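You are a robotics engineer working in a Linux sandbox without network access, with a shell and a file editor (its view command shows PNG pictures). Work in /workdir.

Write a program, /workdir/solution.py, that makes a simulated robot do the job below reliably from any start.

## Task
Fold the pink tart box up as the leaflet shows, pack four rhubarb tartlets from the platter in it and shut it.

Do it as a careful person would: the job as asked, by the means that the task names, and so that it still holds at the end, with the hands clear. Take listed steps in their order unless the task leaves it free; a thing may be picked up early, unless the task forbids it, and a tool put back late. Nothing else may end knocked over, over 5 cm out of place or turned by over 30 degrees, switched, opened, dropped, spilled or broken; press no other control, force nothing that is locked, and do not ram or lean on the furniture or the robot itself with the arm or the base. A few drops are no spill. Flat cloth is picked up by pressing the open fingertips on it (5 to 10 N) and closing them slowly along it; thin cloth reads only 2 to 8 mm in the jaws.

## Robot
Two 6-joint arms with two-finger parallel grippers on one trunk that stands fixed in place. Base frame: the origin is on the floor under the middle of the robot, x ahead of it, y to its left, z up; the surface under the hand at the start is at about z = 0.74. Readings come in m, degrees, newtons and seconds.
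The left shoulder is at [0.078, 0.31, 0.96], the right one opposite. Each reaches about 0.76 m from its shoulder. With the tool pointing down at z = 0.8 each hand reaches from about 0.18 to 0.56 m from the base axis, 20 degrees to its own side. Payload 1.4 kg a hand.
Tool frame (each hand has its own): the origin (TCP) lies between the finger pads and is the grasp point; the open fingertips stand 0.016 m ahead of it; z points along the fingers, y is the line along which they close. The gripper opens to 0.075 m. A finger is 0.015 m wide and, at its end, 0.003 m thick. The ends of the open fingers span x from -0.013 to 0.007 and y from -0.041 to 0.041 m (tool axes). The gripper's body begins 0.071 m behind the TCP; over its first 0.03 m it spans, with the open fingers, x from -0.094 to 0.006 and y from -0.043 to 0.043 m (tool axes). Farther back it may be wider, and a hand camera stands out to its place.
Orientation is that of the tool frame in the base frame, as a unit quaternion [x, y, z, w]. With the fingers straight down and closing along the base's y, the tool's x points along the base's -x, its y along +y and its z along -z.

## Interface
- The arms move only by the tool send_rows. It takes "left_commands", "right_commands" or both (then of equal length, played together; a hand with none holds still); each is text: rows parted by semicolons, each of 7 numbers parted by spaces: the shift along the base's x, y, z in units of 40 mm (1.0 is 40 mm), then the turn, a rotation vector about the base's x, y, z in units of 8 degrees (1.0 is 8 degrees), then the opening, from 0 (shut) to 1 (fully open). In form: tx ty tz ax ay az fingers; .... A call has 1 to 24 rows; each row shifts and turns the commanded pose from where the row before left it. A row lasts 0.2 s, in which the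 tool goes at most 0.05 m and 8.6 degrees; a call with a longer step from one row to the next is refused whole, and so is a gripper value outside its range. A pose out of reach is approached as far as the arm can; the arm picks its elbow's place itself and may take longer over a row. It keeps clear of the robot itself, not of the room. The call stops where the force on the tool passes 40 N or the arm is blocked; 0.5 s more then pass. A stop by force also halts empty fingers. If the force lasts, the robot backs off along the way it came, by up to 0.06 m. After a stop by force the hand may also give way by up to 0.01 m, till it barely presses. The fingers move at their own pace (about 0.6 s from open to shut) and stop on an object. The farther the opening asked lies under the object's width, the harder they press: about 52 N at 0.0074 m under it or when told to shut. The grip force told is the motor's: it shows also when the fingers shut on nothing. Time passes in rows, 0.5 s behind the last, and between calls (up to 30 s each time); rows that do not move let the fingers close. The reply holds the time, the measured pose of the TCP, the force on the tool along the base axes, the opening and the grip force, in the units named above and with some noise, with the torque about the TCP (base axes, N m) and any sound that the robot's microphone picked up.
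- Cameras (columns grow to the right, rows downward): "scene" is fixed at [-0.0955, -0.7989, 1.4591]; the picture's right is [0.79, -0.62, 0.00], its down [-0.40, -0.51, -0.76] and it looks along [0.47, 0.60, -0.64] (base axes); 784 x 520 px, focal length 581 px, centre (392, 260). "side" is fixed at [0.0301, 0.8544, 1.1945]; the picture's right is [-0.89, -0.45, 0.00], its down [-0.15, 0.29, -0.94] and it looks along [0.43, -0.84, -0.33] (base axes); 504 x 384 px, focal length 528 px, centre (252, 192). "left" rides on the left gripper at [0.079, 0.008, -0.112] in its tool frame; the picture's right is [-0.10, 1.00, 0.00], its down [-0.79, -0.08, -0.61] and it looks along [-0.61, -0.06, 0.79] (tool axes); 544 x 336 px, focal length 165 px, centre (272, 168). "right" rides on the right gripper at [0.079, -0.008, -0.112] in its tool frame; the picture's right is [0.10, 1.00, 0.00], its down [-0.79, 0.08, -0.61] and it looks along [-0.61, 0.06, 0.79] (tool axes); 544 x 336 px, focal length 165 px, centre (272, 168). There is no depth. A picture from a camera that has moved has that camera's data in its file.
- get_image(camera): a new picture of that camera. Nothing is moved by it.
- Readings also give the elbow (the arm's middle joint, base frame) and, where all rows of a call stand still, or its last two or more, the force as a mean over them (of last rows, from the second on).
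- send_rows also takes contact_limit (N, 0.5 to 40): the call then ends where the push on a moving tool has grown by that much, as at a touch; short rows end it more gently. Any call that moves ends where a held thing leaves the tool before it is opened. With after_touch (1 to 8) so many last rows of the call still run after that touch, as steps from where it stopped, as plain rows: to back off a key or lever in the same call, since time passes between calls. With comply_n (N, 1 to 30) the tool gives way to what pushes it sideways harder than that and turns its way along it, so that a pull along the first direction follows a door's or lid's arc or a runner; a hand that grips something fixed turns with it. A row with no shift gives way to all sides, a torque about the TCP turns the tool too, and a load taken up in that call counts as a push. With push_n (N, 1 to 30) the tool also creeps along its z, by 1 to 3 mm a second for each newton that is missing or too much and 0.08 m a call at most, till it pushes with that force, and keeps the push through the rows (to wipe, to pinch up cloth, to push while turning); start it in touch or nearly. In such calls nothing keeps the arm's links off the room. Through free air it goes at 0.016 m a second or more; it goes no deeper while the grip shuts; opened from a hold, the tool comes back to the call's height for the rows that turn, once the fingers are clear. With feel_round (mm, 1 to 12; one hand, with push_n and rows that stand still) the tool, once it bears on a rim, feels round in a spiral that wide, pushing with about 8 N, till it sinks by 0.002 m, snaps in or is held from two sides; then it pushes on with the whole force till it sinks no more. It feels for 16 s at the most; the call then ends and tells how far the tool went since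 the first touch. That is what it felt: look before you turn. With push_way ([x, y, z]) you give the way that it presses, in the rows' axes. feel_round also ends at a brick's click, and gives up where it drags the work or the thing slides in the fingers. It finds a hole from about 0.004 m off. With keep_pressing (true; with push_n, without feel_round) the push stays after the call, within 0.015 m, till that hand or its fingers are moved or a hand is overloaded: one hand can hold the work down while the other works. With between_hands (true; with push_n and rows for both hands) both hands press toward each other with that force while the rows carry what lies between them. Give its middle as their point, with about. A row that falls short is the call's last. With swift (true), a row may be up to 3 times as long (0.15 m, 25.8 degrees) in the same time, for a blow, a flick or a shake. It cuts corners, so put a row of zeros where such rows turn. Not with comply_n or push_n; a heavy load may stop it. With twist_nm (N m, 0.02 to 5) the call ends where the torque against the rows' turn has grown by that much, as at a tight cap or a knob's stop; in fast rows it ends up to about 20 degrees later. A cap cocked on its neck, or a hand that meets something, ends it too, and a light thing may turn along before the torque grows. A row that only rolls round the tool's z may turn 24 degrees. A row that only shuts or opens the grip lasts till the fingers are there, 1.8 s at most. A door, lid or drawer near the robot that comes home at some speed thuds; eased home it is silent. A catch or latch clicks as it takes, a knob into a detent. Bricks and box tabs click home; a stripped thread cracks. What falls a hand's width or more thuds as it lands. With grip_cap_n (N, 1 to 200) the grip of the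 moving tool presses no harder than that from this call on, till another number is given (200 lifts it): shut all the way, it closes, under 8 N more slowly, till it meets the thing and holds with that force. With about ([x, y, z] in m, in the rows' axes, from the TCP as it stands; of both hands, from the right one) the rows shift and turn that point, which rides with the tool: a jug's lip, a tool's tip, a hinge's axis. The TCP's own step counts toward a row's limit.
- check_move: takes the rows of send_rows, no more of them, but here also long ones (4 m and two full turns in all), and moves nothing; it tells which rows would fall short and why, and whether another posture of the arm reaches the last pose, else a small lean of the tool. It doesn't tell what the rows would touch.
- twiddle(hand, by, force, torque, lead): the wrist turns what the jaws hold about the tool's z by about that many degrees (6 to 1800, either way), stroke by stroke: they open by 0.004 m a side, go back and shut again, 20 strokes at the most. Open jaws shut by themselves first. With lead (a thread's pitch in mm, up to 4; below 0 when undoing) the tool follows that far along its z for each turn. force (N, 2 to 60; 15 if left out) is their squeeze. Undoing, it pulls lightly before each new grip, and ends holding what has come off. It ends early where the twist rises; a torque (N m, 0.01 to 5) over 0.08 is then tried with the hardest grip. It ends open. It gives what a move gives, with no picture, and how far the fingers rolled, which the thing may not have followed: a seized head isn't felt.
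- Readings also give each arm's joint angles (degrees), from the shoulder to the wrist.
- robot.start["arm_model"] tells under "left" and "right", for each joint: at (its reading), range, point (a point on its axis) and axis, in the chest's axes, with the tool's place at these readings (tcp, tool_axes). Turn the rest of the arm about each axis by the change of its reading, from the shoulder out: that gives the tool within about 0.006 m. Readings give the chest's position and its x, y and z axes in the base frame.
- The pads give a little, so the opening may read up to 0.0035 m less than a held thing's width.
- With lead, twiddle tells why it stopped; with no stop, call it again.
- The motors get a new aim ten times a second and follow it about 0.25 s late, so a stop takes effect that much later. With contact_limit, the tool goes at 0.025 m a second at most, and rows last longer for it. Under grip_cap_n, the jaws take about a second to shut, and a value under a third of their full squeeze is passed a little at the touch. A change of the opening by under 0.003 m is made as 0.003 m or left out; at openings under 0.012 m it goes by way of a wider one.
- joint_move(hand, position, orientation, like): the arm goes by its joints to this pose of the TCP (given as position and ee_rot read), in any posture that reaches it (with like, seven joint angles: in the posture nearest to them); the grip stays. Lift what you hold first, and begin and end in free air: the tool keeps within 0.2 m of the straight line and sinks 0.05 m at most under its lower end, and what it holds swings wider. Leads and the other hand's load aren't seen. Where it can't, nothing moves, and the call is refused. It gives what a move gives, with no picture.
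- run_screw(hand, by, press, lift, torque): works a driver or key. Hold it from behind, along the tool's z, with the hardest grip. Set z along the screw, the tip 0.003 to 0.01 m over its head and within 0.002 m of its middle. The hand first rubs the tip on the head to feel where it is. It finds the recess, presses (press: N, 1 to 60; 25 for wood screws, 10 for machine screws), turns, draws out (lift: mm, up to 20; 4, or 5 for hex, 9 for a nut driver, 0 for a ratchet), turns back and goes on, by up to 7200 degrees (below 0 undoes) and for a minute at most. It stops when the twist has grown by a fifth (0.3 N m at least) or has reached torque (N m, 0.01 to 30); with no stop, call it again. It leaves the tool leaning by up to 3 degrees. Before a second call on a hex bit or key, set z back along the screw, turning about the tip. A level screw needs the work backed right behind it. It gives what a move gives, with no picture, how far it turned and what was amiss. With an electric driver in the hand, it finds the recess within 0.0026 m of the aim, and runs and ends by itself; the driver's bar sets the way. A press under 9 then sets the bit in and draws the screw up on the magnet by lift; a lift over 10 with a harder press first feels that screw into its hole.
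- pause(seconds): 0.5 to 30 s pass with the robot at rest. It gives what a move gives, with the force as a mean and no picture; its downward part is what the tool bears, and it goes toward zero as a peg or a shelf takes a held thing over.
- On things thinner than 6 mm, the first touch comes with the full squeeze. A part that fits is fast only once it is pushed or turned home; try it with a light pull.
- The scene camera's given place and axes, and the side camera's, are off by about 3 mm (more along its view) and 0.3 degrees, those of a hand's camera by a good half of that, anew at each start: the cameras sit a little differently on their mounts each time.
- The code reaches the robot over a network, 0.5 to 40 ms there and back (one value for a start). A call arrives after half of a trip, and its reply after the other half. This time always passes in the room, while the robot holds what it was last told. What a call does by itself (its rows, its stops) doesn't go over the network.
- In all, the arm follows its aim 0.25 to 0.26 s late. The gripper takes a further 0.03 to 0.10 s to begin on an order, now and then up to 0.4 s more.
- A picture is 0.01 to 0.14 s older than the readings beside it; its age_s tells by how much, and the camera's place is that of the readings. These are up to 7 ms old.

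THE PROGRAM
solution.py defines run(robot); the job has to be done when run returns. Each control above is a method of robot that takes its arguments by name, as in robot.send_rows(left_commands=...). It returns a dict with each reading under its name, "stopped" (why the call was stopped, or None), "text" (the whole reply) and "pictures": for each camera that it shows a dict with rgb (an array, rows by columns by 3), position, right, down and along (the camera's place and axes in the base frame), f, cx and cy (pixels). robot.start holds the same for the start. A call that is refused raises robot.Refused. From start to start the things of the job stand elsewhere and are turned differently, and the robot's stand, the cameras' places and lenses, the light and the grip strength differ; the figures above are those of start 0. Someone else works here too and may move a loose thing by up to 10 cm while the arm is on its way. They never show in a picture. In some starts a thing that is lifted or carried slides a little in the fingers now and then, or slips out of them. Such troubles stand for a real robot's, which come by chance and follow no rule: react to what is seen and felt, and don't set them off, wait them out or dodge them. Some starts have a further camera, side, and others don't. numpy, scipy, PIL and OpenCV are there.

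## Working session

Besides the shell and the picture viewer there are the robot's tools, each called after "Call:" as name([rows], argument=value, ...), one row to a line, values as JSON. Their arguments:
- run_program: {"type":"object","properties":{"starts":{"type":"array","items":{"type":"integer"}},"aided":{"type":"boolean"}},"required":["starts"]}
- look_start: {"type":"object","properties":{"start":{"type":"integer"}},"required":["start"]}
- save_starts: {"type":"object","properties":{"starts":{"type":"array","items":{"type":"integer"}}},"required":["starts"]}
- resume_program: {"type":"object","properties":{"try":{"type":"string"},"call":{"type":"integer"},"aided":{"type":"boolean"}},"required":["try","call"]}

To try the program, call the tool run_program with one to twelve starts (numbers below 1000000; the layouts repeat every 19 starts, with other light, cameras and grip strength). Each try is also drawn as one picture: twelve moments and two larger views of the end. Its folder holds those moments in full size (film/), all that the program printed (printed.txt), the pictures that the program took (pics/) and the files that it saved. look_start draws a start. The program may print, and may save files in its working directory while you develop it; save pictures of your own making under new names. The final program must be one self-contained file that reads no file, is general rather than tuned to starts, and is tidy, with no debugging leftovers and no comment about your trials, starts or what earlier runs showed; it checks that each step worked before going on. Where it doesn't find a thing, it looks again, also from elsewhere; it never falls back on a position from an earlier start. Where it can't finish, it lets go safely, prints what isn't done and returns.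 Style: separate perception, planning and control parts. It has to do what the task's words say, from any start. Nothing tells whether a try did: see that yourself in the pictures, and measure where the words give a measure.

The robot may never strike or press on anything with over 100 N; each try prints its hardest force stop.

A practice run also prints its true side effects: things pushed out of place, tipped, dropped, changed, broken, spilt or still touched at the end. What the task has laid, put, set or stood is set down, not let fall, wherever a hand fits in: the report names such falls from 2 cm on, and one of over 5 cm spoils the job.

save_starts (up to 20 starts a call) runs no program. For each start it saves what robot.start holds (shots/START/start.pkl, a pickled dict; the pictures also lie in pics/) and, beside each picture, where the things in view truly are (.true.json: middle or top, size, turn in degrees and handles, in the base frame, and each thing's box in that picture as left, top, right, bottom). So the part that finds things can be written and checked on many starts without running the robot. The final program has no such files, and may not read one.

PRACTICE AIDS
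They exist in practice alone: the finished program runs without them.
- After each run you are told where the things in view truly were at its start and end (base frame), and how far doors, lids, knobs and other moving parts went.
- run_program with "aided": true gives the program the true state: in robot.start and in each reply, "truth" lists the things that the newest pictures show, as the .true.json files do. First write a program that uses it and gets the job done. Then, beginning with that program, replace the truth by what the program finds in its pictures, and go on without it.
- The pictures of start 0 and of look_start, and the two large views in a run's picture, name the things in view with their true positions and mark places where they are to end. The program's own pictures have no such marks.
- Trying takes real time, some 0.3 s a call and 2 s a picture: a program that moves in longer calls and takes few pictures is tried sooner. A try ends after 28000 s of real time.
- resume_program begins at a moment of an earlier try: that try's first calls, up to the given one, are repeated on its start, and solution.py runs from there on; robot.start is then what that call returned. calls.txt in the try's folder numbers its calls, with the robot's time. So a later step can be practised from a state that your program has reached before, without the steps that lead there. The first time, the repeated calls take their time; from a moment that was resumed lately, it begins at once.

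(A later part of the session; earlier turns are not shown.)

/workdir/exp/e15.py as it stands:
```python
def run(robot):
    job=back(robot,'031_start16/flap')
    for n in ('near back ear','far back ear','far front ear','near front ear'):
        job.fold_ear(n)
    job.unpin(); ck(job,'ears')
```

```bash
cd /workdir && ls && wc -l src/*.py exp/dev.py exp/e15.py && cat mk.sh && cat src/a_geometry.py src/b_arm.py src/c_box.py
```

```text
__pycache__
cal16.pkl
exp
fake.py
fits.pkl
lib.py
mk.sh
pics
runs
shots
show.py
solution.py
src
start0
t1.py
t10.py
t11.py
t12.py
t13.py
t14.py
t2.py
t3.py
t4.py
t5.py
t6.py
t7.py
t8.py
t9.py
t_dim.py
t_kin.py
true_poses.pkl
v
vp.py
   82 src/a_geometry.py
  126 src/b_arm.py
   93 src/c_box.py
   54 src/d_vision.py
   79 src/d_vision2.py
  170 src/d_vision3.py
  179 src/e_plan.py
   91 src/e_plan2.py
  175 src/f_control.py
  191 src/g_job.py
   99 exp/dev.py
    5 exp/e15.py
 1344 total
#!/bin/sh
cd /workdir; cat src/*.py exp/dev.py exp/$1.py > solution.py; python3 -m py_compile solution.py
"""Fold the pink tart box, pack four tartlets in it and shut it."""
import copy
import itertools

import cv2
import numpy as np
from scipy.spatial.transform import Rotation

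# =====================================================================================
# Geometry and models
# =====================================================================================

X, Y, Z = np.eye(3)


def unit(v):
    v = np.asarray(v, float)
    return v / (np.linalg.norm(v, axis=-1, keepdims=True) + 1e-12)


def length(v):
    return np.linalg.norm(v, axis=-1)


def turn(vector):
    """Rotation matrix of a rotation vector (radians)."""
    return cv2.Rodrigues(np.asarray(vector, float))[0]


def turn_deg(axis, degrees):
    return turn(unit(axis) * np.radians(degrees))


def turn_vector(matrix):
    return Rotation.from_matrix(matrix[:3, :3]).as_rotvec()


def pose(rotation=None, position=(0, 0, 0)):
    result = np.eye(4)
    if rotation is not None:
        result[:3, :3] = rotation
    result[:3, 3] = position
    return result


def inverse(frame):
    return pose(frame[:3, :3].T, -frame[:3, :3].T @ frame[:3, 3])


def apply(frames, points):
    """Map one point, or rows of points, by a pose or by each of a stack of poses."""
    points = np.asarray(points, float)
    if points.ndim == 1:
        return frames[..., :3, :3] @ points + frames[..., :3, 3]
    return points @ np.swapaxes(frames[..., :3, :3], -1, -2) + frames[..., None, :3, 3]


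def shifted(frame, shift):
    return pose(frame[:3, :3], frame[:3, 3] + shift)


def about(point, axis, degrees):
    """The motion that turns about a line; many angles give a stack of motions."""
    (x, y, z), angle = unit(axis), np.radians(degrees)[..., None, None]
    screw = np.array([[0, -z, y, 0], [z, 0, -x, 0], [-y, x, 0, 0], [0, 0, 0, 0]])
    screw[:3, 3] = -screw[:3, :3] @ point
    return np.eye(4) + np.sin(angle) * screw + (1 - np.cos(angle)) * (screw @ screw)


def difference(a, b):
    """Shift and rotation vector that lead from pose a to pose b."""
    return np.r_[b[:3, 3] - a[:3, 3], turn_vector(b[:3, :3] @ a[:3, :3].T)]


def moved(frame, step):
    return pose(turn(step[3:]) @ frame[:3, :3], frame[:3, 3] + step[:3])


def heading(degrees):
    return np.array([np.cos(np.radians(degrees)), np.sin(np.radians(degrees)), 0.0])


class Arm:
    """Kinematics of one arm, from the robot's own arm model. Angles are in radians."""
    JOINTS = [0, 1, 3, 4, 5, 6]
    SQUARE = np.radians([0, 0, 90, 90, 90, 0])
    STIFFNESS = np.array([80, 80, 80, 10, 10, 10.0])

    def __init__(self, model, chest):
        self.low, self.high = np.radians(model["range"])[self.JOINTS].T
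        self.zero = np.radians(model["at"])[self.JOINTS]
        self.points = apply(chest, model["point"])[self.JOINTS]
        self.axes = unit(np.array(model["axis"])[self.JOINTS] @ chest[:3, :3].T)
        axes = Rotation.from_matrix(np.array(model["tool_axes"]).T).as_matrix()
        self.tool = chest @ pose(axes, model["tcp"])
        self.stand = np.eye(4)
        self.tool, self.points, self.axes = self.chain(self.SQUARE)
        self.zero = self.SQUARE
        self.wrist = np.r_[self.points[5, :2], self.points[4, 2]]

    def displaced(self, motion, offsets):
        """This arm on a displaced stand, its joints off their readings by `offsets`."""
        arm = copy.copy(self)
        arm.stand = motion
        arm.low, arm.high = self.low + np.maximum(offsets, 0), self.high + np.minimum(offsets, 0)
        return arm

    def links(self, q):
        """Motion of each link from the square posture; q may be a stack of postures."""
        motions = [self.stand]
        for j in range(6):
            angle = np.degrees(q[..., j] - self.zero[j])
            motions.append(motions[-1] @ about(self.points[j], self.axes[j], angle))
        return motions[1:]

    def forward(self, q):
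        return self.links(q)[5] @ self.tool

    def chain(self, q):
        """Tool pose, and a point and the axis of each joint."""
        links = self.links(q)
        return (links[5] @ self.tool, np.array([apply(m, p) for m, p in zip(links, self.points)]),
                np.array([m[:3, :3] @ a for m, a in zip(links, self.axes)]))

    def jacobian(self, q):
        tool, points, axes = self.chain(q)
        return tool, np.vstack([np.cross(axes, tool[:3, 3] - points).T, axes.T])

    def solve(self, tools):
        """Postures for tool poses, and the degrees left to the nearest limit (< 0: none)."""
        motion = inverse(self.stand) @ tools @ inverse(self.tool)
        foot, shoulder, elbow, knuckle = self.points[:4]
        wrist = apply(motion, self.wrist) - foot
        azimuth = np.arctan2(wrist[..., 1], wrist[..., 0])
        m = about(foot, Z, -np.degrees(azimuth)) @ motion
        pitch = np.arctan2(m[..., 0, 2], m[..., 2, 2])
        sway = -np.arcsin(np.clip(m[..., 1, 2], -1, 1))
        roll = np.arctan2(m[..., 1, 0], m[..., 1, 1])
        upper, fore, last = length([elbow - shoulder, knuckle - elbow, self.wrist - knuckle])
        out = length(wrist[..., :2]) + last * np.sin(pitch) - (shoulder - foot)[0]
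        up = wrist[..., 2] + last * np.cos(pitch) - (shoulder - foot)[2]
        span, rise = np.hypot(out, up), np.arctan2(up, out)
        first, second = (np.arccos(np.clip((a * a + span ** 2 - b * b) / (2 * a * span), -1, 1))
                         for a, b in ((upper, fore), (fore, upper)))
        lean = np.pi / 2 - rise - first
        dip = second - rise + np.arcsin((knuckle - elbow)[2] / fore)
        q = self.SQUARE + np.stack([azimuth * self.axes[0, 2], lean, dip - lean, pitch - dip,
                                    sway * self.axes[4, 0], roll * self.axes[5, 2]], -1)
        stretch = first + second - 0.2 - 10 * np.maximum(0, span - upper - fore)
        return q, np.degrees(np.minimum(np.minimum(q - self.low, self.high - q).min(-1), stretch))

    def weight_torques(self, q):
        """Rough torque (N m) of the arm's own weight on each joint."""
        tool, points, axes = self.chain(q)
        centres = [points[0], points[1:3].mean(0), points[2:4].mean(0), points[4],
                   points[5] - 0.03 * tool[:3, 2], points[5] + 0.05 * tool[:3, 2]]
        weights = np.array([0, 14, 10, 4.5, 4, 8.0])
        levers = [weights[j:] @ (centres[j:] - points[j]) for j in range(6)]
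        return (axes * np.cross(levers, -Z)).sum(1)

    def strain(self, q, force):
        """How far the aim has to lie beyond a posture for the fingertips to push with a force."""
        links = self.links(q)
        tip = apply(links[5] @ self.tool, TIP * Z)
        torques = [(m[..., :3, :3] @ axis * np.cross(tip - apply(m, point), force)).sum(-1)
                   for m, point, axis in zip(links, self.points, self.axes)]
        return np.stack(torques, -1) / self.STIFFNESS

    def balls(self, q, width):
        """Centres and radii of balls that cover the arm and its gripper."""
        links = self.links(q)
        shoulder, elbow, knuckle = self.points[1:4]
        crook, motor = elbow + (0.05, 0, 0.055), self.wrist + 0.06 * X
        parts = [(1, beads(shoulder, elbow, 0.05, 0.055, 6)),
                 (2, beads(crook, knuckle, 0.045, 0.04, 6)),
                 (3, beads(self.wrist - 0.01 * X, motor, 0.038, 0.038, 3)),
                 (3, beads(knuckle, motor + 0.03 * Z, 0.03, 0.03, 2))]
        parts = [(apply(links[j], b[:, :3]), b[:, 3]) for j, b in parts]
        local = GRIPPER[:, :3] + np.multiply.outer(width, np.outer(FINGER_SIDE, Y / 2))
        parts.append((apply(links[5] @ self.tool, local), GRIPPER[:, 3]))
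        return np.concatenate([c for c, _ in parts], -2), np.concatenate([r for _, r in parts])


def beads(start, end, first_radius, last_radius, count):
    return np.linspace([*start, first_radius], [*end, last_radius], count)


def gripper_balls():
    """The shut gripper as balls in the tool frame, and the finger (-1, 0, 1) of each."""
    body = np.vstack(
        [beads((-0.044, 0, -0.135), (-0.044, 0, -0.11), 0.033, 0.033, 2),
         beads((0.0, 0, -0.128), (0.055, 0, -0.123), 0.014, 0.014, 3),
         [(0.085, 0, -0.12, 0.024)]]
        + [beads((x, -0.034, -0.074), (x, 0.034, -0.074), 0.018, 0.018, 3)
           for x in (-0.081, -0.044, -0.008)])
    finger = np.vstack(
        [beads((0.0, 0.002, 0.0145), (-0.007, 0.002, 0.0145), 0.002, 0.002, 2),
         beads((-0.001, 0.003, 0.006), (-0.004, 0.012, -0.044), 0.004, 0.012, 5),
         beads((-0.013, 0.003, 0.006), (-0.05, 0.011, -0.042), 0.004, 0.011, 5),
         [(-0.083, 0.014, -0.06, 0.013)]])
    balls = np.vstack([body, finger, finger * (1, -1, 1, 1)])
    return balls, np.repeat([0, 1, -1], [len(body), len(finger), len(finger)])


GRIPPER, FINGER_SIDE = gripper_balls()
FULL_OPEN = 0.075
TIP = 0.016

# The die-cut of the box. Box frame: origin in the middle of the floor panel, y toward the
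# rolled front wall, z up. The "near" side is at -x, the "far" side at +x.
CARD = 0.003
WALL = 0.0505
SIDE_X, EAR_Y, END_Y = 0.0865, 0.0882, 0.0916
TOP_Y, INNER_Y, TAB_Y = 0.1418, 0.1487, 0.1965
WING_X, WING_EDGE, FLAP_Y, FLAP_EDGE = 0.0825, 0.1228, 0.3145, 0.3555


class Panel:
    """A stiff convex piece of the blank; a positive angle folds it up and inward."""

    def __init__(self, parent, pivot, outward, outline):
        self.parent = parent
        self.pivot = np.array([*pivot, 0.0])
        self.outward = np.array([*outward, 0.0])
        self.axis = np.cross(self.outward, Z)
        outline = np.array(outline, float)
        if cv2.contourArea(outline.astype(np.float32), oriented=True) < 0:
            outline = outline[::-1]
        self.outline = np.c_[outline, np.zeros(len(outline))]
        self.edges = np.roll(self.outline, -1, 0) - self.outline
        self.normals = np.cross(unit(self.edges), Z)
        self.offsets = (self.normals * self.outline).sum(1)
        self.depth = ((self.outline - self.pivot) @ self.outward).max()

    def outside_by(self, points):
        return (points @ self.normals.T - self.offsets).max(-1)


def die_cut():
    def both(half):
        return half + [(-x, y) for x, y in reversed(half)]

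    rim = SIDE_X + WALL
    panels = {
        "floor": Panel(None, (0, 0), (1, 0), both([(SIDE_X, -END_Y), (SIDE_X, END_Y)])),
        "front": Panel("floor", (0, END_Y), (0, 1), both([(SIDE_X, END_Y), (SIDE_X, TOP_Y)])),
        "top": Panel("front", (0, TOP_Y), (0, 1), both([(0.0833, TOP_Y), (0.0833, INNER_Y)])),
        "inner": Panel("top", (0, INNER_Y), (0, 1), both([(0.0833, INNER_Y), (0.0818, TAB_Y)])),
        "back": Panel("floor", (0, -END_Y), (0, -1), both([(SIDE_X, -END_Y), (SIDE_X, -TOP_Y)])),
        "lid": Panel("back", (0, -TOP_Y), (0, -1), both([(WING_X, -TOP_Y), (WING_X, -FLAP_Y)])),
        "flap": Panel("lid", (0, -FLAP_Y), (0, -1), both([(0.0765, -FLAP_Y), (0.066, -FLAP_EDGE)])),
    }
    for name, s in (("near", -1), ("far", 1)):
        def mirrored(points):
            return [(s * x, y) for x, y in points]

        panels[name] = Panel("floor", (s * SIDE_X, 0), (s, 0), mirrored(
            [(SIDE_X, -EAR_Y), (rim, -EAR_Y), (rim, EAR_Y), (SIDE_X, EAR_Y)]))
        for end, e, tip in (("front", 1, 0.1472), ("back", -1, 0.1447)):
            panels[f"{name} {end} ear"] = Panel(name, (s * 0.112, e * EAR_Y), (0, e), mirrored(
                [(0.0888, e * EAR_Y), (0.135, e * EAR_Y), (0.135, e * (tip - 0.02)),
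                 (0.1255, e * tip), (0.0888, e * tip)]))
        panels[f"{name} wing"] = Panel("lid", (s * WING_X, -0.228), (s, 0), mirrored(
            [(WING_X, -0.1465), (0.0963, -0.1548), (0.1089, -0.1687), (WING_EDGE, -0.194),
             (WING_EDGE, -0.291), (WING_X, -0.307)]))
    return panels


PANELS = die_cut()
NAMES = list(PANELS)


def rest_angle(degrees):
    """Where a crease comes to rest after it has been bent to an angle."""
    return 0.56 * (degrees - 12)


def lineage(name):
    """The creases between a panel and the floor."""
    return [] if name == "floor" else [name] + lineage(PANELS[name].parent)


def panel_frames(angles):
    """For each panel, the map from the flat blank to the box frame."""
    frames = {"floor": np.eye(4)}
    for name in NAMES[1:]:
        panel = PANELS[name]
        frames[name] = frames[panel.parent] @ about(panel.pivot, panel.axis, angles.get(name, 0))
    return frames


def box_distance(points, angles, names=NAMES):
    """Distance of points (box frame) from the card."""
    frames, result = panel_frames(angles), np.inf
    for name in names:
        local = apply(inverse(frames[name]), points)
        beside = np.maximum(PANELS[name].outside_by(local), 0)
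        result = np.minimum(result, np.hypot(beside, local[..., 2]))
    return result - CARD / 2
```

```bash
cd /workdir && cat src/e_plan.py src/e_plan2.py
```

```text
# =====================================================================================
# Planning
# =====================================================================================

DOWN = np.diag([-1.0, 1.0, -1.0])
PLATE_CENTRE, PLATE_HALF = np.array([0, 0, 0.87]), np.array([0.15, 0.43, 0.03])
FINGER_BALLS = np.count_nonzero(FINGER_SIDE)


class Stuck(Exception):
    """A step cannot be done as things stand."""


def joint_path(arm, start, end, speed=1.0):
    """A smooth line in joint space, one posture a row."""
    frames = arm.forward(np.linspace(start, end, 6))
    steps = np.array([difference(a, b) for a, b in zip(frames, frames[1:])])
    rows = 5 * max(length(steps[:, :3]).max() / 0.04, length(steps[:, 3:]).max() / 0.13) / speed
    pace = np.cumsum([0.5] + [1.0] * int(rows) + [0.5, 0.2])
    return [start + (end - start) * t for t in pace / pace[-1]]


def line(start, end, step=0.01, degrees=6.0):
    """Tool poses on a straight line, without the first."""
    change = difference(start, end)
    count = 1 + int(max(length(change[:3]) / step, np.degrees(length(change[3:])) / degrees))
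    return [moved(start, change * (i + 1) / count) for i in range(count)]


def tool_at(rotation, point, on_tool=(-0.0035, 0, TIP)):
    """The tool pose that puts a point of the tool on a point in space."""
    return pose(rotation, np.asarray(point) - rotation @ np.asarray(on_tool, float))


def backed(tool, distance):
    return shifted(tool, -distance * tool[:3, 2])


def upright_tool(closing):
    """Rotation of a tool that points down and closes along a level direction."""
    return np.array([np.cross(closing, -Z), closing, -Z]).T


def fingertip(rotation, width=0.0, toward=Z):
    """In the tool frame, the lower corner of the end of the finger on one side."""
    return np.array([-0.0035 - 0.0055 * np.clip(10 * rotation[2, 0], -1, 1),
                     np.sign(rotation[:, 1] @ toward) * width / 2, TIP])


def placed(x, y, yaw):
    return pose(turn(Z * yaw), [x, y, TABLE + CARD / 2])


class Stroke:
    """One way to do a step: the poses (box frame) that a hand has to reach."""

    def __init__(self, side, tools, cost=0.0, width=FULL_OPEN, push=0.0, **details):
        self.side, self.tools, self.cost = side, np.array(tools), cost
        self.width, self.push = width, push
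        self.__dict__.update(details)


def gap(balls, others):
    """Least distance between two sets of balls; the first may be a stack of sets."""
    (centres, radii), (other_centres, other_radii) = balls, others
    squares = ((centres ** 2).sum(-1)[..., None] + (other_centres ** 2).sum(-1)
               - 2 * centres @ other_centres.T)
    return (np.sqrt(np.abs(squares)) - radii[:, None] - other_radii).min((-1, -2))


class Planner:
    """Chooses strokes, places for the box and free paths. Room below 0 is too little."""

    def __init__(self, tracker, table):
        self.tracker, self.table = tracker, table
        self.random = np.random.default_rng(0)

    @staticmethod
    def body_room(balls):
        centres, radii = balls[0][..., 3:, :], balls[1][3:]
        plate = length(np.maximum(np.abs(centres - PLATE_CENTRE) - PLATE_HALF, 0)) - 0.024
        return (np.minimum(plate, length(centres[..., :2]) - 0.06) - radii).min(-1)

    def room(self, balls):
        """Spare distance of an arm from the robot's body, the table and what stands on it."""
        centres, radii = balls
        things = (self.table.distance(centres) - 0.01 - radii).min(-1)
        low = (centres[..., 2] - radii)[..., :-FINGER_BALLS].min(-1) - TABLE - CARD
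        return np.min([self.body_room(balls), things, low], 0)

    def rate(self, stroke, boxes, beside=None):
        """How comfortable (up to 1) a stroke is with the box at each of some poses."""
        arm = self.tracker.arm(stroke.side)
        q, margin = arm.solve(boxes[:, None] @ stroke.tools)
        score = np.minimum((margin.min(1) - 2) / 8, 1)
        score[np.abs(np.diff(q, axis=1)).max((1, 2), initial=0) > 2] = -9
        fit = score > 0
        if fit.any():
            q = q[fit]
            balls = arm.balls(q, stroke.width)
            room = self.room(balls)
            if np.any(stroke.push):
                aims = q + arm.strain(q, -np.multiply.outer(stroke.push, Z))
                room = np.minimum(room, self.body_room(arm.balls(aims, stroke.width)))
            if beside is not None:
                room = np.minimum(room, gap(balls, beside) - 0.008)
            score[fit] = np.minimum(score[fit], room.min(1) / 0.015)
        return score

    def ranked(self, strokes, beside=None, box=None):
        """The possible strokes, best first."""
        boxes = (self.tracker.box if box is None else box)[None]
        for stroke in strokes:
            stroke.comfort = self.rate(stroke, boxes, beside)[0]
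        return sorted((s for s in strokes if s.comfort > 0), key=lambda s: s.cost - s.comfort)

    def choose(self, strokes, beside=None):
        for stroke in self.ranked(strokes, beside):
            return stroke
        raise Stuck("no hand reaches")

    def sweep(self, stroke):
        """All balls of an arm along a stroke."""
        arm = self.tracker.arm(stroke.side)
        centres, radii = arm.balls(arm.solve(self.tracker.box @ stroke.tools)[0], stroke.width)
        return centres.reshape(-1, 3), np.tile(radii, len(centres))

    def best_place(self, families):
        """Where (x, y, yaw) the box should lie for one stroke of each family; None: as it is."""
        now = self.tracker["place"]
        steps = np.array([(0, 0, 0)] + list(itertools.product(
            np.arange(-0.14, 0.081, 0.02), np.arange(-0.21, 0.121, 0.03),
            np.radians(np.arange(-40, 41, 8)))))
        frames = panel_frames(self.tracker.angles)
        rim = np.vstack([apply(frames[name], RIMS[name][0][::5]) for name in NAMES])
        ways = np.array([[placed(*(now + t * step)) for t in (0.25, 0.5, 0.75, 1)] for step in steps])
        clear = self.table.distance(apply(ways, rim)).min(-1)
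        borne = self.table.support(apply(ways[:, -1], BORNE)).min(-1)
        free = (clear.min(1) >= min(clear[0, 0], 0.015) - 0.003) & (clear[:, -1] > 0.015)
        free[0] = True
        steps, boxes = steps[free], ways[free, -1]
        score = np.minimum(borne[free], 0) * 15 - length(steps * (1, 1, 0.2))
        score[0] += 0.3
        for strokes in families:
            rates = np.array([self.rate(stroke, boxes) for stroke in strokes])
            costs = np.array([stroke.cost for stroke in strokes])
            score += (rates - costs[:, None] - 3 * (rates <= 0)).max(0)
        return None if score.argmax() == 0 else now + steps[score.argmax()]

    def route(self, side, start, end, width, beside):
        """Postures to go by, on a way that keeps clear of everything."""
        arm, to_box, angles = self.tracker.arm(side), inverse(self.tracker.box), self.tracker.angles

        def room(q):
            centres, radii = balls = arm.balls(q, width)
            card = (box_distance(apply(to_box, centres), angles) - radii).min(-1)
            low = (centres[..., 2] - radii).min(-1) - TABLE
            return np.min([self.room(balls) + 0.015, gap(balls, beside), card, low], 0)

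        need = min(0.025, room(start) - 0.003, room(end) - 0.003)
        if room(np.linspace(start, end, 30)).min() >= need:
            return [end]
        for spread in (0.15, 0.3, 0.5, 0.8):
            offsets = spread * (self.random.normal(size=(40, 1, 6)) * 0.6 + (0, -0.6, -0.3, 0.5, 0, 0))
            vias = np.linspace(start, end, 7)[[1, 5]] + offsets
            vias = np.clip(vias, arm.low + 0.1, arm.high - 0.1)
            legs = [(start, vias[:, 0]), (vias[:, 0], vias[:, 1]), (vias[:, 1], end)]
            q = np.concatenate([np.linspace(a, b, n) for (a, b), n in zip(legs, (8, 20, 8))])
            rooms = room(q)
            good = (rooms.min(0) >= need) & (np.abs(arm.solve(arm.forward(q))[0] - q).max((0, 2)) < 0.05)
            if good.any():
                score = 20 * np.minimum(rooms, 0.04).mean(0) - 0.3 * length(offsets[:, 0])
                return [*vias[np.where(good, score, -np.inf).argmax()], end]
        raise Stuck("no free way for the arm")


BORNE = np.array([(x, y, 0) for x in (-0.08, 0.08) for y in (0.08, -0.26)] + [(0, -FLAP_Y, 0)])


BITE = 0.024
PINCH_PUSH = 26


def hinge_grips(name):
    """Tool rotations and hinge points from which a panel that lies on the table is worked."""
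    panel = PANELS[name]
    for side, flip, lean, along in itertools.product(
            SIDES, (1, -1), (0, 12, -12, 24, -24), (0, 0.03, -0.03)):
        rotation = turn_deg(panel.outward, lean) @ upright_tool(flip * panel.outward)
        cost = 0.3 * (lean / 24) ** 2 + 3 * abs(along)
        yield Stroke(side, [], cost, rotation=rotation, hinge=panel.pivot + along * panel.axis)


def pinch_pose(name, stroke, tilt, width, inset):
    """The inner fingertip stands on the card, `inset` inside a panel's hinge."""
    panel = PANELS[name]
    return tool_at(turn_deg(panel.axis, tilt) @ stroke.rotation,
                   stroke.hinge - inset * panel.outward + CARD / 2 * Z,
                   fingertip(stroke.rotation, width, -panel.outward))


def straddle_pose(name, stroke, tilt, width, beyond):
    """The outer fingertip stands on the table, `beyond` a flat panel's rim."""
    panel = PANELS[name]
    return tool_at(turn_deg(panel.axis, tilt) @ stroke.rotation,
                   stroke.hinge + (panel.depth + beyond) * panel.outward - CARD / 2 * Z,
                   fingertip(stroke.rotation, width, panel.outward))


def clasp_pose(name, stroke, degrees, bite, tilt=0.0):
    """Tool pose and opening with a raised panel's rim `bite` up the outer finger and the
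    inner fingertip on its face."""
    panel, slant = PANELS[name], np.radians(degrees - tilt)
    rim = apply(about(stroke.hinge, panel.axis, degrees),
                stroke.hinge + panel.depth * panel.outward - CARD / 2 * Z)
    width = (bite * np.cos(slant) + CARD) / np.sin(slant)
    on_tool = fingertip(stroke.rotation, width, panel.outward) - bite * Z
    return tool_at(turn_deg(panel.axis, tilt) @ stroke.rotation, rim, on_tool), width


def pinch_strokes(name, tilt):
    """Pinch a flat panel up and clasp it."""
    strokes = list(hinge_grips(name))
    for stroke in strokes:
        down = straddle_pose(name, stroke, -4, FULL_OPEN, 0.009)
        stroke.tools = np.array([shifted(down, 0.07 * Z), down, pinch_pose(name, stroke, tilt, 0.05, 0),
                                 clasp_pose(name, stroke, 90, BITE)[0]])
        stroke.push = np.array([0, PINCH_PUSH, PINCH_PUSH, 0])
    return strokes


def crease_strokes(name, degrees):
    """Clasp a raised panel and bend it past upright."""
    strokes = list(hinge_grips(name))
    for stroke in strokes:
        down = clasp_pose(name, stroke, 35, BITE)[0]
        stroke.tools = np.array([shifted(down, 0.07 * Z), down] + [
            clasp_pose(name, stroke, a, BITE, a - 90)[0] for a in (75, 110, degrees)])
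        stroke.width = np.array([FULL_OPEN, FULL_OPEN, 0, 0, 0])
    return strokes


def ear_pose(name, stroke, angles, degrees):
    return panel_frames({**angles, name: degrees})[name] @ stroke.grip


def ear_strokes(name, angles):
    """Take an ear from above by its faces and twist it in."""
    ear, wall, strokes = PANELS[name], PANELS[PANELS[name].parent], []
    spot = wall.pivot + 0.029 * wall.outward + (EAR_Y + 0.035) * ear.outward
    for side, flip, lean, degrees in itertools.product(SIDES, (1, -1), (0, 12, -12), (158, 146, 134)):
        rotation = np.array([np.cross(flip * Z, -wall.outward), flip * Z, -wall.outward]).T
        stroke = Stroke(side, [], abs(lean) / 60 + (158 - degrees) / 30, 0.02, degrees=degrees,
                        grip=tool_at(turn_deg(Z, lean) @ rotation, spot))
        tools = [ear_pose(name, stroke, angles, a) for a in np.linspace(angles[name], degrees, 5)]
        stroke.tools = np.array([backed(tools[0], 0.055)] + tools)
        strokes.append(stroke)
    return strokes


def pin_strokes(spots, force, sides=SIDES):
    """The shut fingertips hold card down on the table."""
    strokes = []
    for side, spot, yaw, lean in itertools.product(sides, spots, range(-90, 91, 30), (0, 20, 40, 55)):
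        rotation = turn_deg(Z, yaw) @ DOWN @ turn_deg(Y, -lean)
        down = tool_at(rotation, (*spot, CARD / 2), fingertip(rotation))
        strokes.append(Stroke(side, [shifted(down, 0.075 * Z), down], 0.004 * lean, 0.0, (0, force)))
    return strokes
```

```bash
cd /workdir && cat src/f_control.py src/g_job.py
```

```text
# =====================================================================================
# Control
# =====================================================================================

ROW_TIME = 0.2
WRIST_DELAY = np.array([0, 0, 0, 0.1, 0.1, 0.1])


class Hand:
    """One arm: its readings, its aim, and how far friction keeps each joint from its aim."""

    def __init__(self, side, tracker, reply):
        self.side, self.tracker, self.model = side, tracker, tracker.arms[side]
        self.motors, self.direction = None, np.zeros(6)
        self.read(reply)
        self.aim = self.motors.copy()
        self.lead = np.zeros(6)
        self.friction = np.radians([[0.27, 1.45, 0.95, 1.0, 0.95, 0.8]] * 2)
        self.opening = self.width
        self.goal = self.q
        self.holding = False

    def read(self, reply):
        side = self.side
        motors = np.radians(reply[f"{side}_joint angles"])[Arm.JOINTS]
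        tool, jac = self.model.jacobian(motors)
        rest = np.array(reply[f"{side}_position"]) - tool[:3, 3]
        motors += jac[:3].T @ np.linalg.solve(jac[:3] @ jac[:3].T + 0.04 * np.eye(3), rest)
        if self.motors is not None:
            change = motors - self.motors
            change[np.abs(change) < np.radians(0.12)] = 0
            self.direction = np.clip(self.direction + change / np.radians(0.2), -1, 1)
            self.tracker.arm_moved(side, change)
        self.motors = motors
        self.width = reply[f"{side}_gripper_width"]
        self.force = np.array(reply[f"{side}_ft_force"])

    @property
    def arm(self):
        return self.tracker.arm(self.side)

    @property
    def q(self):
        return self.motors + self.tracker.joint_error(self.side, self.motors, self.direction)

    @property
    def pose(self):
        return self.arm.forward(self.q)

    @property
    def target(self):
        return self.arm.forward(self.goal)

    def aims(self, path, pushes=None):
        """Motor aims that make the arm follow true joint angles and push with given forces."""
        result, before = [], self.goal
        for k, q in enumerate(path):
            change, before = q - before, q
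            moving = np.abs(change) > np.radians(0.04)
            self.lead = np.where(moving, np.sign(change), self.lead)
            push = np.zeros(3) if pushes is None else pushes[k]
            lead, load = self.lead * (length(push) < 8), self.arm.strain(q, push)
            drag = np.where(lead > 0, self.friction[0], self.friction[1]) * lead
            ahead = (path[k + 1] - q) / ROW_TIME * WRIST_DELAY if k + 1 < len(path) else 0
            result.append(q - self.tracker.joint_error(self.side, q, lead) + drag + load + ahead)
        self.goal = path[-1]
        return result

    def learn_friction(self):
        """After a free move, the distance of each joint from its aim is its friction."""
        lag = (self.aim - self.motors) * self.lead
        for j in np.flatnonzero(self.lead * self.direction > 0.5):
            row = 0 if self.lead[j] > 0 else 1
            self.friction[row, j] += 0.4 * (np.clip(lag[j], -0.003, 0.045) - self.friction[row, j])

    def rows(self, aims, openings):
        rows = []
        for aim, opening in zip(aims, openings):
            step = difference(self.model.forward(self.aim), self.model.forward(aim))
            values = [*step[:3] / 0.04, *np.degrees(step[3:]) / 8, min(1, opening / FULL_OPEN)]
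            rows.append(" ".join(f"{v:.5f}" for v in values))
            self.aim, self.opening = aim, opening
        return ";".join(rows)


class Rig:
    """Both arms and the cameras."""

    def __init__(self, robot):
        self.robot = robot
        start = robot.start
        chest = pose(np.array(start["chest axes"]).T, np.round(start["chest position"], 3))
        self.tracker = Tracker({s: Arm(start["arm_model"][s], chest) for s in SIDES})
        self.hands = {side: Hand(side, self.tracker, start) for side in SIDES}
        self.reply = start

    def picture(self, name, data=None):
        data = data or self.robot.get_image(camera=name)["pictures"][name]
        picture = Picture(data)
        picture.name = name
        picture.joints = {s: (h.motors.copy(), h.direction.copy()) for s, h in self.hands.items()}
        picture.widths = {s: h.width for s, h in self.hands.items()}
        return picture

    def send(self, hand, aims, opening=None, **options):
        """Send motor aims, one a row; long steps are split."""
        openings = np.broadcast_to(hand.opening if opening is None else opening, len(aims))
        steps, before = [], hand.aim
        for aim, width in zip(aims, openings):
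            aim = np.clip(aim, hand.model.low + 0.005, hand.model.high - 0.005)
            step = difference(hand.model.forward(before), hand.model.forward(aim))
            count = 1 + int(max(np.linalg.norm(step[:3]) / 0.048, np.linalg.norm(step[3:]) / 0.145))
            steps += [(before + (aim - before) * (i + 1) / count, width) for i in range(count)]
            before = aim
        for first in range(0, len(steps), 24):
            rows = hand.rows(*zip(*steps[first:first + 24]))
            self.reply = self.robot.send_rows(**{f"{hand.side}_commands": rows}, **options)
            for each in self.hands.values():
                each.read(self.reply)
            if self.reply["stopped"] or "out of reach" in self.reply["text"]:
                hand.aim, hand.goal = hand.motors.copy(), hand.q
                return False
        return True

    def follow(self, hand, path, opening=None, pushes=None, rest=0, **options):
        aims = hand.aims(path, pushes)
        openings = list(np.broadcast_to(hand.opening if opening is None else opening, len(aims)))
        return self.send(hand, aims + aims[-1:] * rest, openings + openings[-1:] * rest, **options)

    def settle(self, hand, goal, tolerance=0.0018, tries=4):
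        """Work the fingertips in free air up to a pose; the sticky big joints move least."""
        for _ in range(tries):
            hand.learn_friction()
            tool, jac = hand.arm.jacobian(hand.q)
            error = apply(goal, TIP * Z) - apply(tool, TIP * Z)
            if np.linalg.norm(error) < tolerance:
                break
            hand.goal = hand.q
            if np.linalg.norm(error) > 0.007:
                target = hand.arm.solve(goal)[0]
            else:
                ease = np.array([0.3, 0, 0.6, 1, 1, 0])
                step = ease * (jac[:3].T @ np.linalg.solve(
                    jac[:3] * ease @ jac[:3].T + 3e-4 * np.eye(3), error))
                target = hand.q + step * (np.abs(step) > np.radians(0.08))
            self.nudge(hand, target - hand.q)
        hand.goal = hand.q

    def nudge(self, hand, change):
        lead = np.where(change != 0, np.sign(change), hand.lead)
        fresh = hand.motors + change + np.where(lead > 0, *hand.friction) * lead
        self.send(hand, [np.where(change != 0, fresh, hand.aim)] * 2)
        hand.lead = lead

    def glide(self, hand, tools, opening=None, push=None, step=0.01, degrees=6.0, **options):
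        """Straight lines through poses, with one opening and push for all or one for each."""
        tools = np.reshape(tools, (-1, 4, 4))
        openings = np.broadcast_to(hand.opening if opening is None else opening, len(tools))
        pushes = np.broadcast_to(0.0 if push is None else push, (len(tools), 3))
        legs = [line(a, b, step, degrees) for a, b in zip([hand.target, *tools], tools)]
        counts = [len(leg) for leg in legs]
        path, margin = hand.arm.solve(np.concatenate(legs))
        if margin.min() < -12:
            raise Stuck(f"the {hand.side} hand does not reach")
        path = np.clip(path, hand.arm.low, hand.arm.high)
        return self.follow(hand, path, np.repeat(openings, counts), np.repeat(pushes, counts, 0),
                           **options)

    def grip(self, hand, opening, rows=2, **options):
        return self.send(hand, [hand.aim] * rows, opening, **options)

    def other(self, hand):
        return self.hands[SIDES[1 - SIDES.index(hand.side)]]


class Job:
    """The steps of the job, each checked by sight or touch."""

    def __init__(self, rig, table):
        self.rig, self.tracker, self.table = rig, rig.tracker, table
        self.planner = Planner(self.tracker, table)

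    def travel(self, hand, tool, opening=None):
        other = self.rig.other(hand)
        end, margin = hand.arm.solve(tool)
        if margin < -2:
            raise Stuck(f"the {hand.side} hand does not reach")
        width = max(hand.width, opening or 0)
        stops = self.planner.route(hand.side, hand.goal, end, width,
                                   other.arm.balls(other.q, other.width))
        path = [q for a, b in zip([hand.goal, *stops], stops) for q in joint_path(hand.arm, a, b)]
        if not self.rig.follow(hand, path, opening):
            raise Stuck(f"the {hand.side} arm was stopped")

    def park(self, hand):
        outward = np.sign(hand.model.points[0, 1]) * 25
        spot = hand.model.points[0] + 0.24 * heading(outward) + 0.06 * Z
        if length(hand.pose[:3, 3] - spot) > 0.03:
            self.travel(hand, pose(turn_deg(Z, outward) @ DOWN, spot))

    def begin(self, stroke, opening=FULL_OPEN):
        """Bring a hand to the first pose of its stroke, with the other arm out of the way."""
        hand = self.rig.hands[stroke.side]
        other = self.rig.other(hand)
        balls = other.arm.balls(other.q, other.width)
        if not other.holding and gap(balls, self.planner.sweep(stroke)) < 0.08:
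            self.park(other)
        self.travel(hand, self.tracker.box @ stroke.tools[0], opening)
        return hand

    def press(self, hand, tool, force, sideways=0, tolerance=0.0025):
        """Set the fingertips down at a pose and lean on them. Returns the push that it takes."""
        rig = self.rig
        rig.glide(hand, shifted(tool, 0.008 * Z), step=0.015)
        rig.settle(hand, shifted(tool, 0.007 * Z), tolerance)
        rig.glide(hand, shifted(tool, -0.003 * Z), step=0.006, grip_cap_n=200)
        rig.glide(hand, [hand.pose] * 3, push=[-0.45 * force * Z, -0.8 * force * Z, sideways - force * Z])

    def carried(self, hand, grip):
        """The box has gone along with a hand that had the pose `grip` in the box frame."""
        rotation = hand.pose[:3, :3] @ grip[:3, :3].T
        rotation = turn(Z * np.arctan2(rotation[1, 0] - rotation[0, 1], rotation[0, 0] + rotation[1, 1]))
        self.box_at(pose(rotation, apply(hand.pose, TIP * Z) - rotation @ apply(grip, TIP * Z)))

    def box_at(self, box, shift=0.005):
        self.tracker.expect_box([*box[:2, 3], np.arctan2(box[1, 0], box[0, 0])], shift)

    def let_off(self, hand):
        """Ease a push before lifting, so that the hand does not spring."""
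        here = hand.pose
        self.rig.glide(hand, here, push=-3 * Z, rest=1)
        self.rig.glide(hand, [shifted(here, 0.006 * Z), shifted(here, 0.075 * Z)], step=0.02)
        hand.holding = False

    def pinch_up(self, hand, name, stroke, tilt):
        """Lift a panel off the table: squeeze it from rim to hinge and tilt the hand."""
        rig, panel, box = self.rig, PANELS[name], self.tracker.box
        outward, width = box[:3, :3] @ panel.outward, panel.depth + 0.003
        self.press(hand, box @ straddle_pose(name, stroke, -2.2, FULL_OPEN, 0.008), PINCH_PUSH, -3 * outward)
        self.note('down', hand)
        widths = np.arange(width - 0.0025, FULL_OPEN - 0.003, 0.0031)[::-1]
        rig.send(hand, [hand.aim] * len(widths), widths)
        self.note('shut', hand)
        box = shifted(box, self.beyond_rim(hand, name, stroke) * outward)
        rig.glide(hand, [box @ pinch_pose(name, stroke, t, width, 0.003) for t in np.arange(0, tilt + 1, 3)],
                  push=-PINCH_PUSH * Z - 3 * outward)
        self.note('tilted', hand)
        rig.glide(hand, box @ pinch_pose(name, stroke, tilt, width + 0.01, 0), width + 0.01, -4 * Z, rest=1)
        self.box_at(box)

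    def beyond_rim(self, hand, name, stroke):
        panel = PANELS[name]
        tip = apply(inverse(self.tracker.box) @ hand.pose,
                    fingertip(stroke.rotation, hand.width, panel.outward))
        return (tip - panel.pivot) @ panel.outward - panel.depth

    def clasp(self, hand, name, stroke, rest, degrees):
        """Shut the jaws on a slanting panel, which stands it up."""
        rig, panel, box = self.rig, PANELS[name], self.tracker.box
        bite = min(BITE, panel.depth * np.sin(np.radians(rest)) - CARD)
        first = box @ clasp_pose(name, stroke, rest, bite)[0]
        rig.glide(hand, [shifted(hand.target, 0.008 * Z), shifted(first, 0.008 * Z), first], FULL_OPEN,
                  np.outer([0, 0, bite < BITE], -3 * Z), degrees=8)
        slants = np.linspace(1 / np.tan(np.radians(rest)), 1 / np.tan(np.radians(degrees)), 7)
        tools, widths = zip(*[clasp_pose(name, stroke, np.degrees(np.arctan2(1, s)), bite) for s in slants])
        rig.glide(hand, box @ np.array(tools), np.where(np.array(widths) > 0.011, np.array(widths) - 0.004, 0), -4 * Z, step=0.02, rest=1)
        self.note('clasped', hand)
        self.carried(hand, tools[-1])
        return tools, widths

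    def unclasp(self, hand, name, stroke, tools, widths):
        self.rig.glide(hand, self.tracker.box @ np.array(tools[-2:-4:-1]), widths[-2:-4:-1], step=0.008)

    def carry(self, hand, goal):
        """Slide the box by a wall that a hand holds."""
        grip = inverse(self.tracker.box) @ hand.pose
        self.rig.glide(hand, [box @ grip for box in line(self.tracker.box, goal, 0.015, 4)], push=-2 * Z, step=0.04)
        self.carried(hand, grip)
        self.note('carried', hand)

    def bend(self, hand, name, stroke, start, end):
        """Turn a clasped panel about its hinge."""
        angles = np.linspace(start, end, 2 + int(abs(end - start) / 7))[1:]
        tools = [self.tracker.box @ clasp_pose(name, stroke, a, BITE, a - 90)[0] for a in angles]
        self.rig.glide(hand, tools, push=-4 * Z, degrees=8, rest=1)
        self.note('bent', hand)

    def raise_panel(self, name, sides=SIDES, tilt=36):
        stroke = self.planner.choose([s for s in pinch_strokes(name, tilt) if s.side in sides])
        hand = self.begin(stroke)
        self.look(hand.side)
        self.pinch_up(hand, name, stroke, tilt)
        self.unclasp(hand, name, stroke, *self.clasp(hand, name, stroke, 13, 70))
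        self.rig.glide(hand, [hand.target] * 2 + [self.tracker.box @ stroke.tools[0]], FULL_OPEN, step=0.02)
        self.tracker.expect_crease(name, 28)
        self.look(hand.side)

    def crease(self, name, degrees, sides=SIDES, goal=None):
        strokes = [s for s in crease_strokes(name, degrees) if s.side in sides]
        stroke = self.planner.choose(strokes)
        hand = self.begin(stroke)
        self.clasp(hand, name, stroke, self.tracker.angles[name], 90)
        if hand.width < 0.0008:
            raise Stuck("empty")
        if goal is not None:
            self.carry(hand, goal)
        rest = rest_angle(degrees)
        self.bend(hand, name, stroke, 90, degrees)
        self.bend(hand, name, stroke, degrees, rest + 4)
        self.rig.glide(hand, [hand.target] * 2 + [backed(hand.target, 0.07)], 0.03, step=0.02)
        self.tracker.expect_crease(name, rest)
        self.look(hand.side)

    def pin(self, stroke, force):
        hand = self.begin(stroke, 0.0)
        self.press(hand, self.tracker.box @ stroke.tools[1], force, tolerance=0.005)
        hand.holding = True
        self.note('pinned', hand)

    def unpin(self):
        for hand in self.rig.hands.values():
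            if hand.holding:
                self.let_off(hand)

    def beside_pin(self, strokes, spots, force):
        """Choose a stroke for one hand while the other holds the box down."""
        planner = self.planner
        ranked = planner.ranked(strokes)
        for hand in self.rig.hands.values():
            if hand.holding and ranked:
                best = ranked[0].cost - ranked[0].comfort
                free = [s for s in ranked if s.side != hand.side]
                for stroke in planner.ranked(free, hand.arm.balls(hand.q, hand.width))[:1]:
                    if stroke.cost - stroke.comfort < best + 0.3:
                        return stroke
        self.unpin()
        for stroke in ranked[:8]:
            other = self.rig.other(self.rig.hands[stroke.side]).side
            for pin in planner.ranked(pin_strokes(spots, force, [other]), planner.sweep(stroke))[:1]:
                self.pin(pin, force)
                return stroke
        raise Stuck("the hands cannot hold and fold the box where it lies")

    def fold_ear(self, name):
        rig, angles = self.rig, self.tracker.angles
        spots = [(0, 0.17), (-0.06, 0.17), (0.06, 0.17), (0, -0.2), (0, -0.26)]
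        stroke = self.beside_pin(ear_strokes(name, angles), spots, 14)
        print(name, stroke.side, stroke.degrees, round(stroke.cost, 2), round(stroke.comfort, 2))
        hand = self.begin(stroke, 0.035)
        self.look(hand.side)
        box, angles = self.tracker.box, self.tracker.angles

        def twist(start, end):
            rig.glide(hand, [box @ ear_pose(name, stroke, angles, a) for a in
                             np.linspace(start, end, 2 + int(abs(end - start) / 8))[1:]], degrees=8.2, rest=1)

        rig.glide(hand, box @ ear_pose(name, stroke, angles, angles[name]), step=0.015)
        rig.grip(hand, 0.0, grip_cap_n=200)
        self.note('gripped', hand)
        twist(angles[name], stroke.degrees)
        self.note('twisted', hand)
        twist(stroke.degrees, rest_angle(stroke.degrees) + 6)
        rig.glide(hand, [hand.target] * 2 + [backed(hand.target, 0.06)], 0.03, step=0.02)
        self.note('free', hand)
        self.tracker.expect_crease(name, rest_angle(stroke.degrees))
        self.look(hand.side)
```

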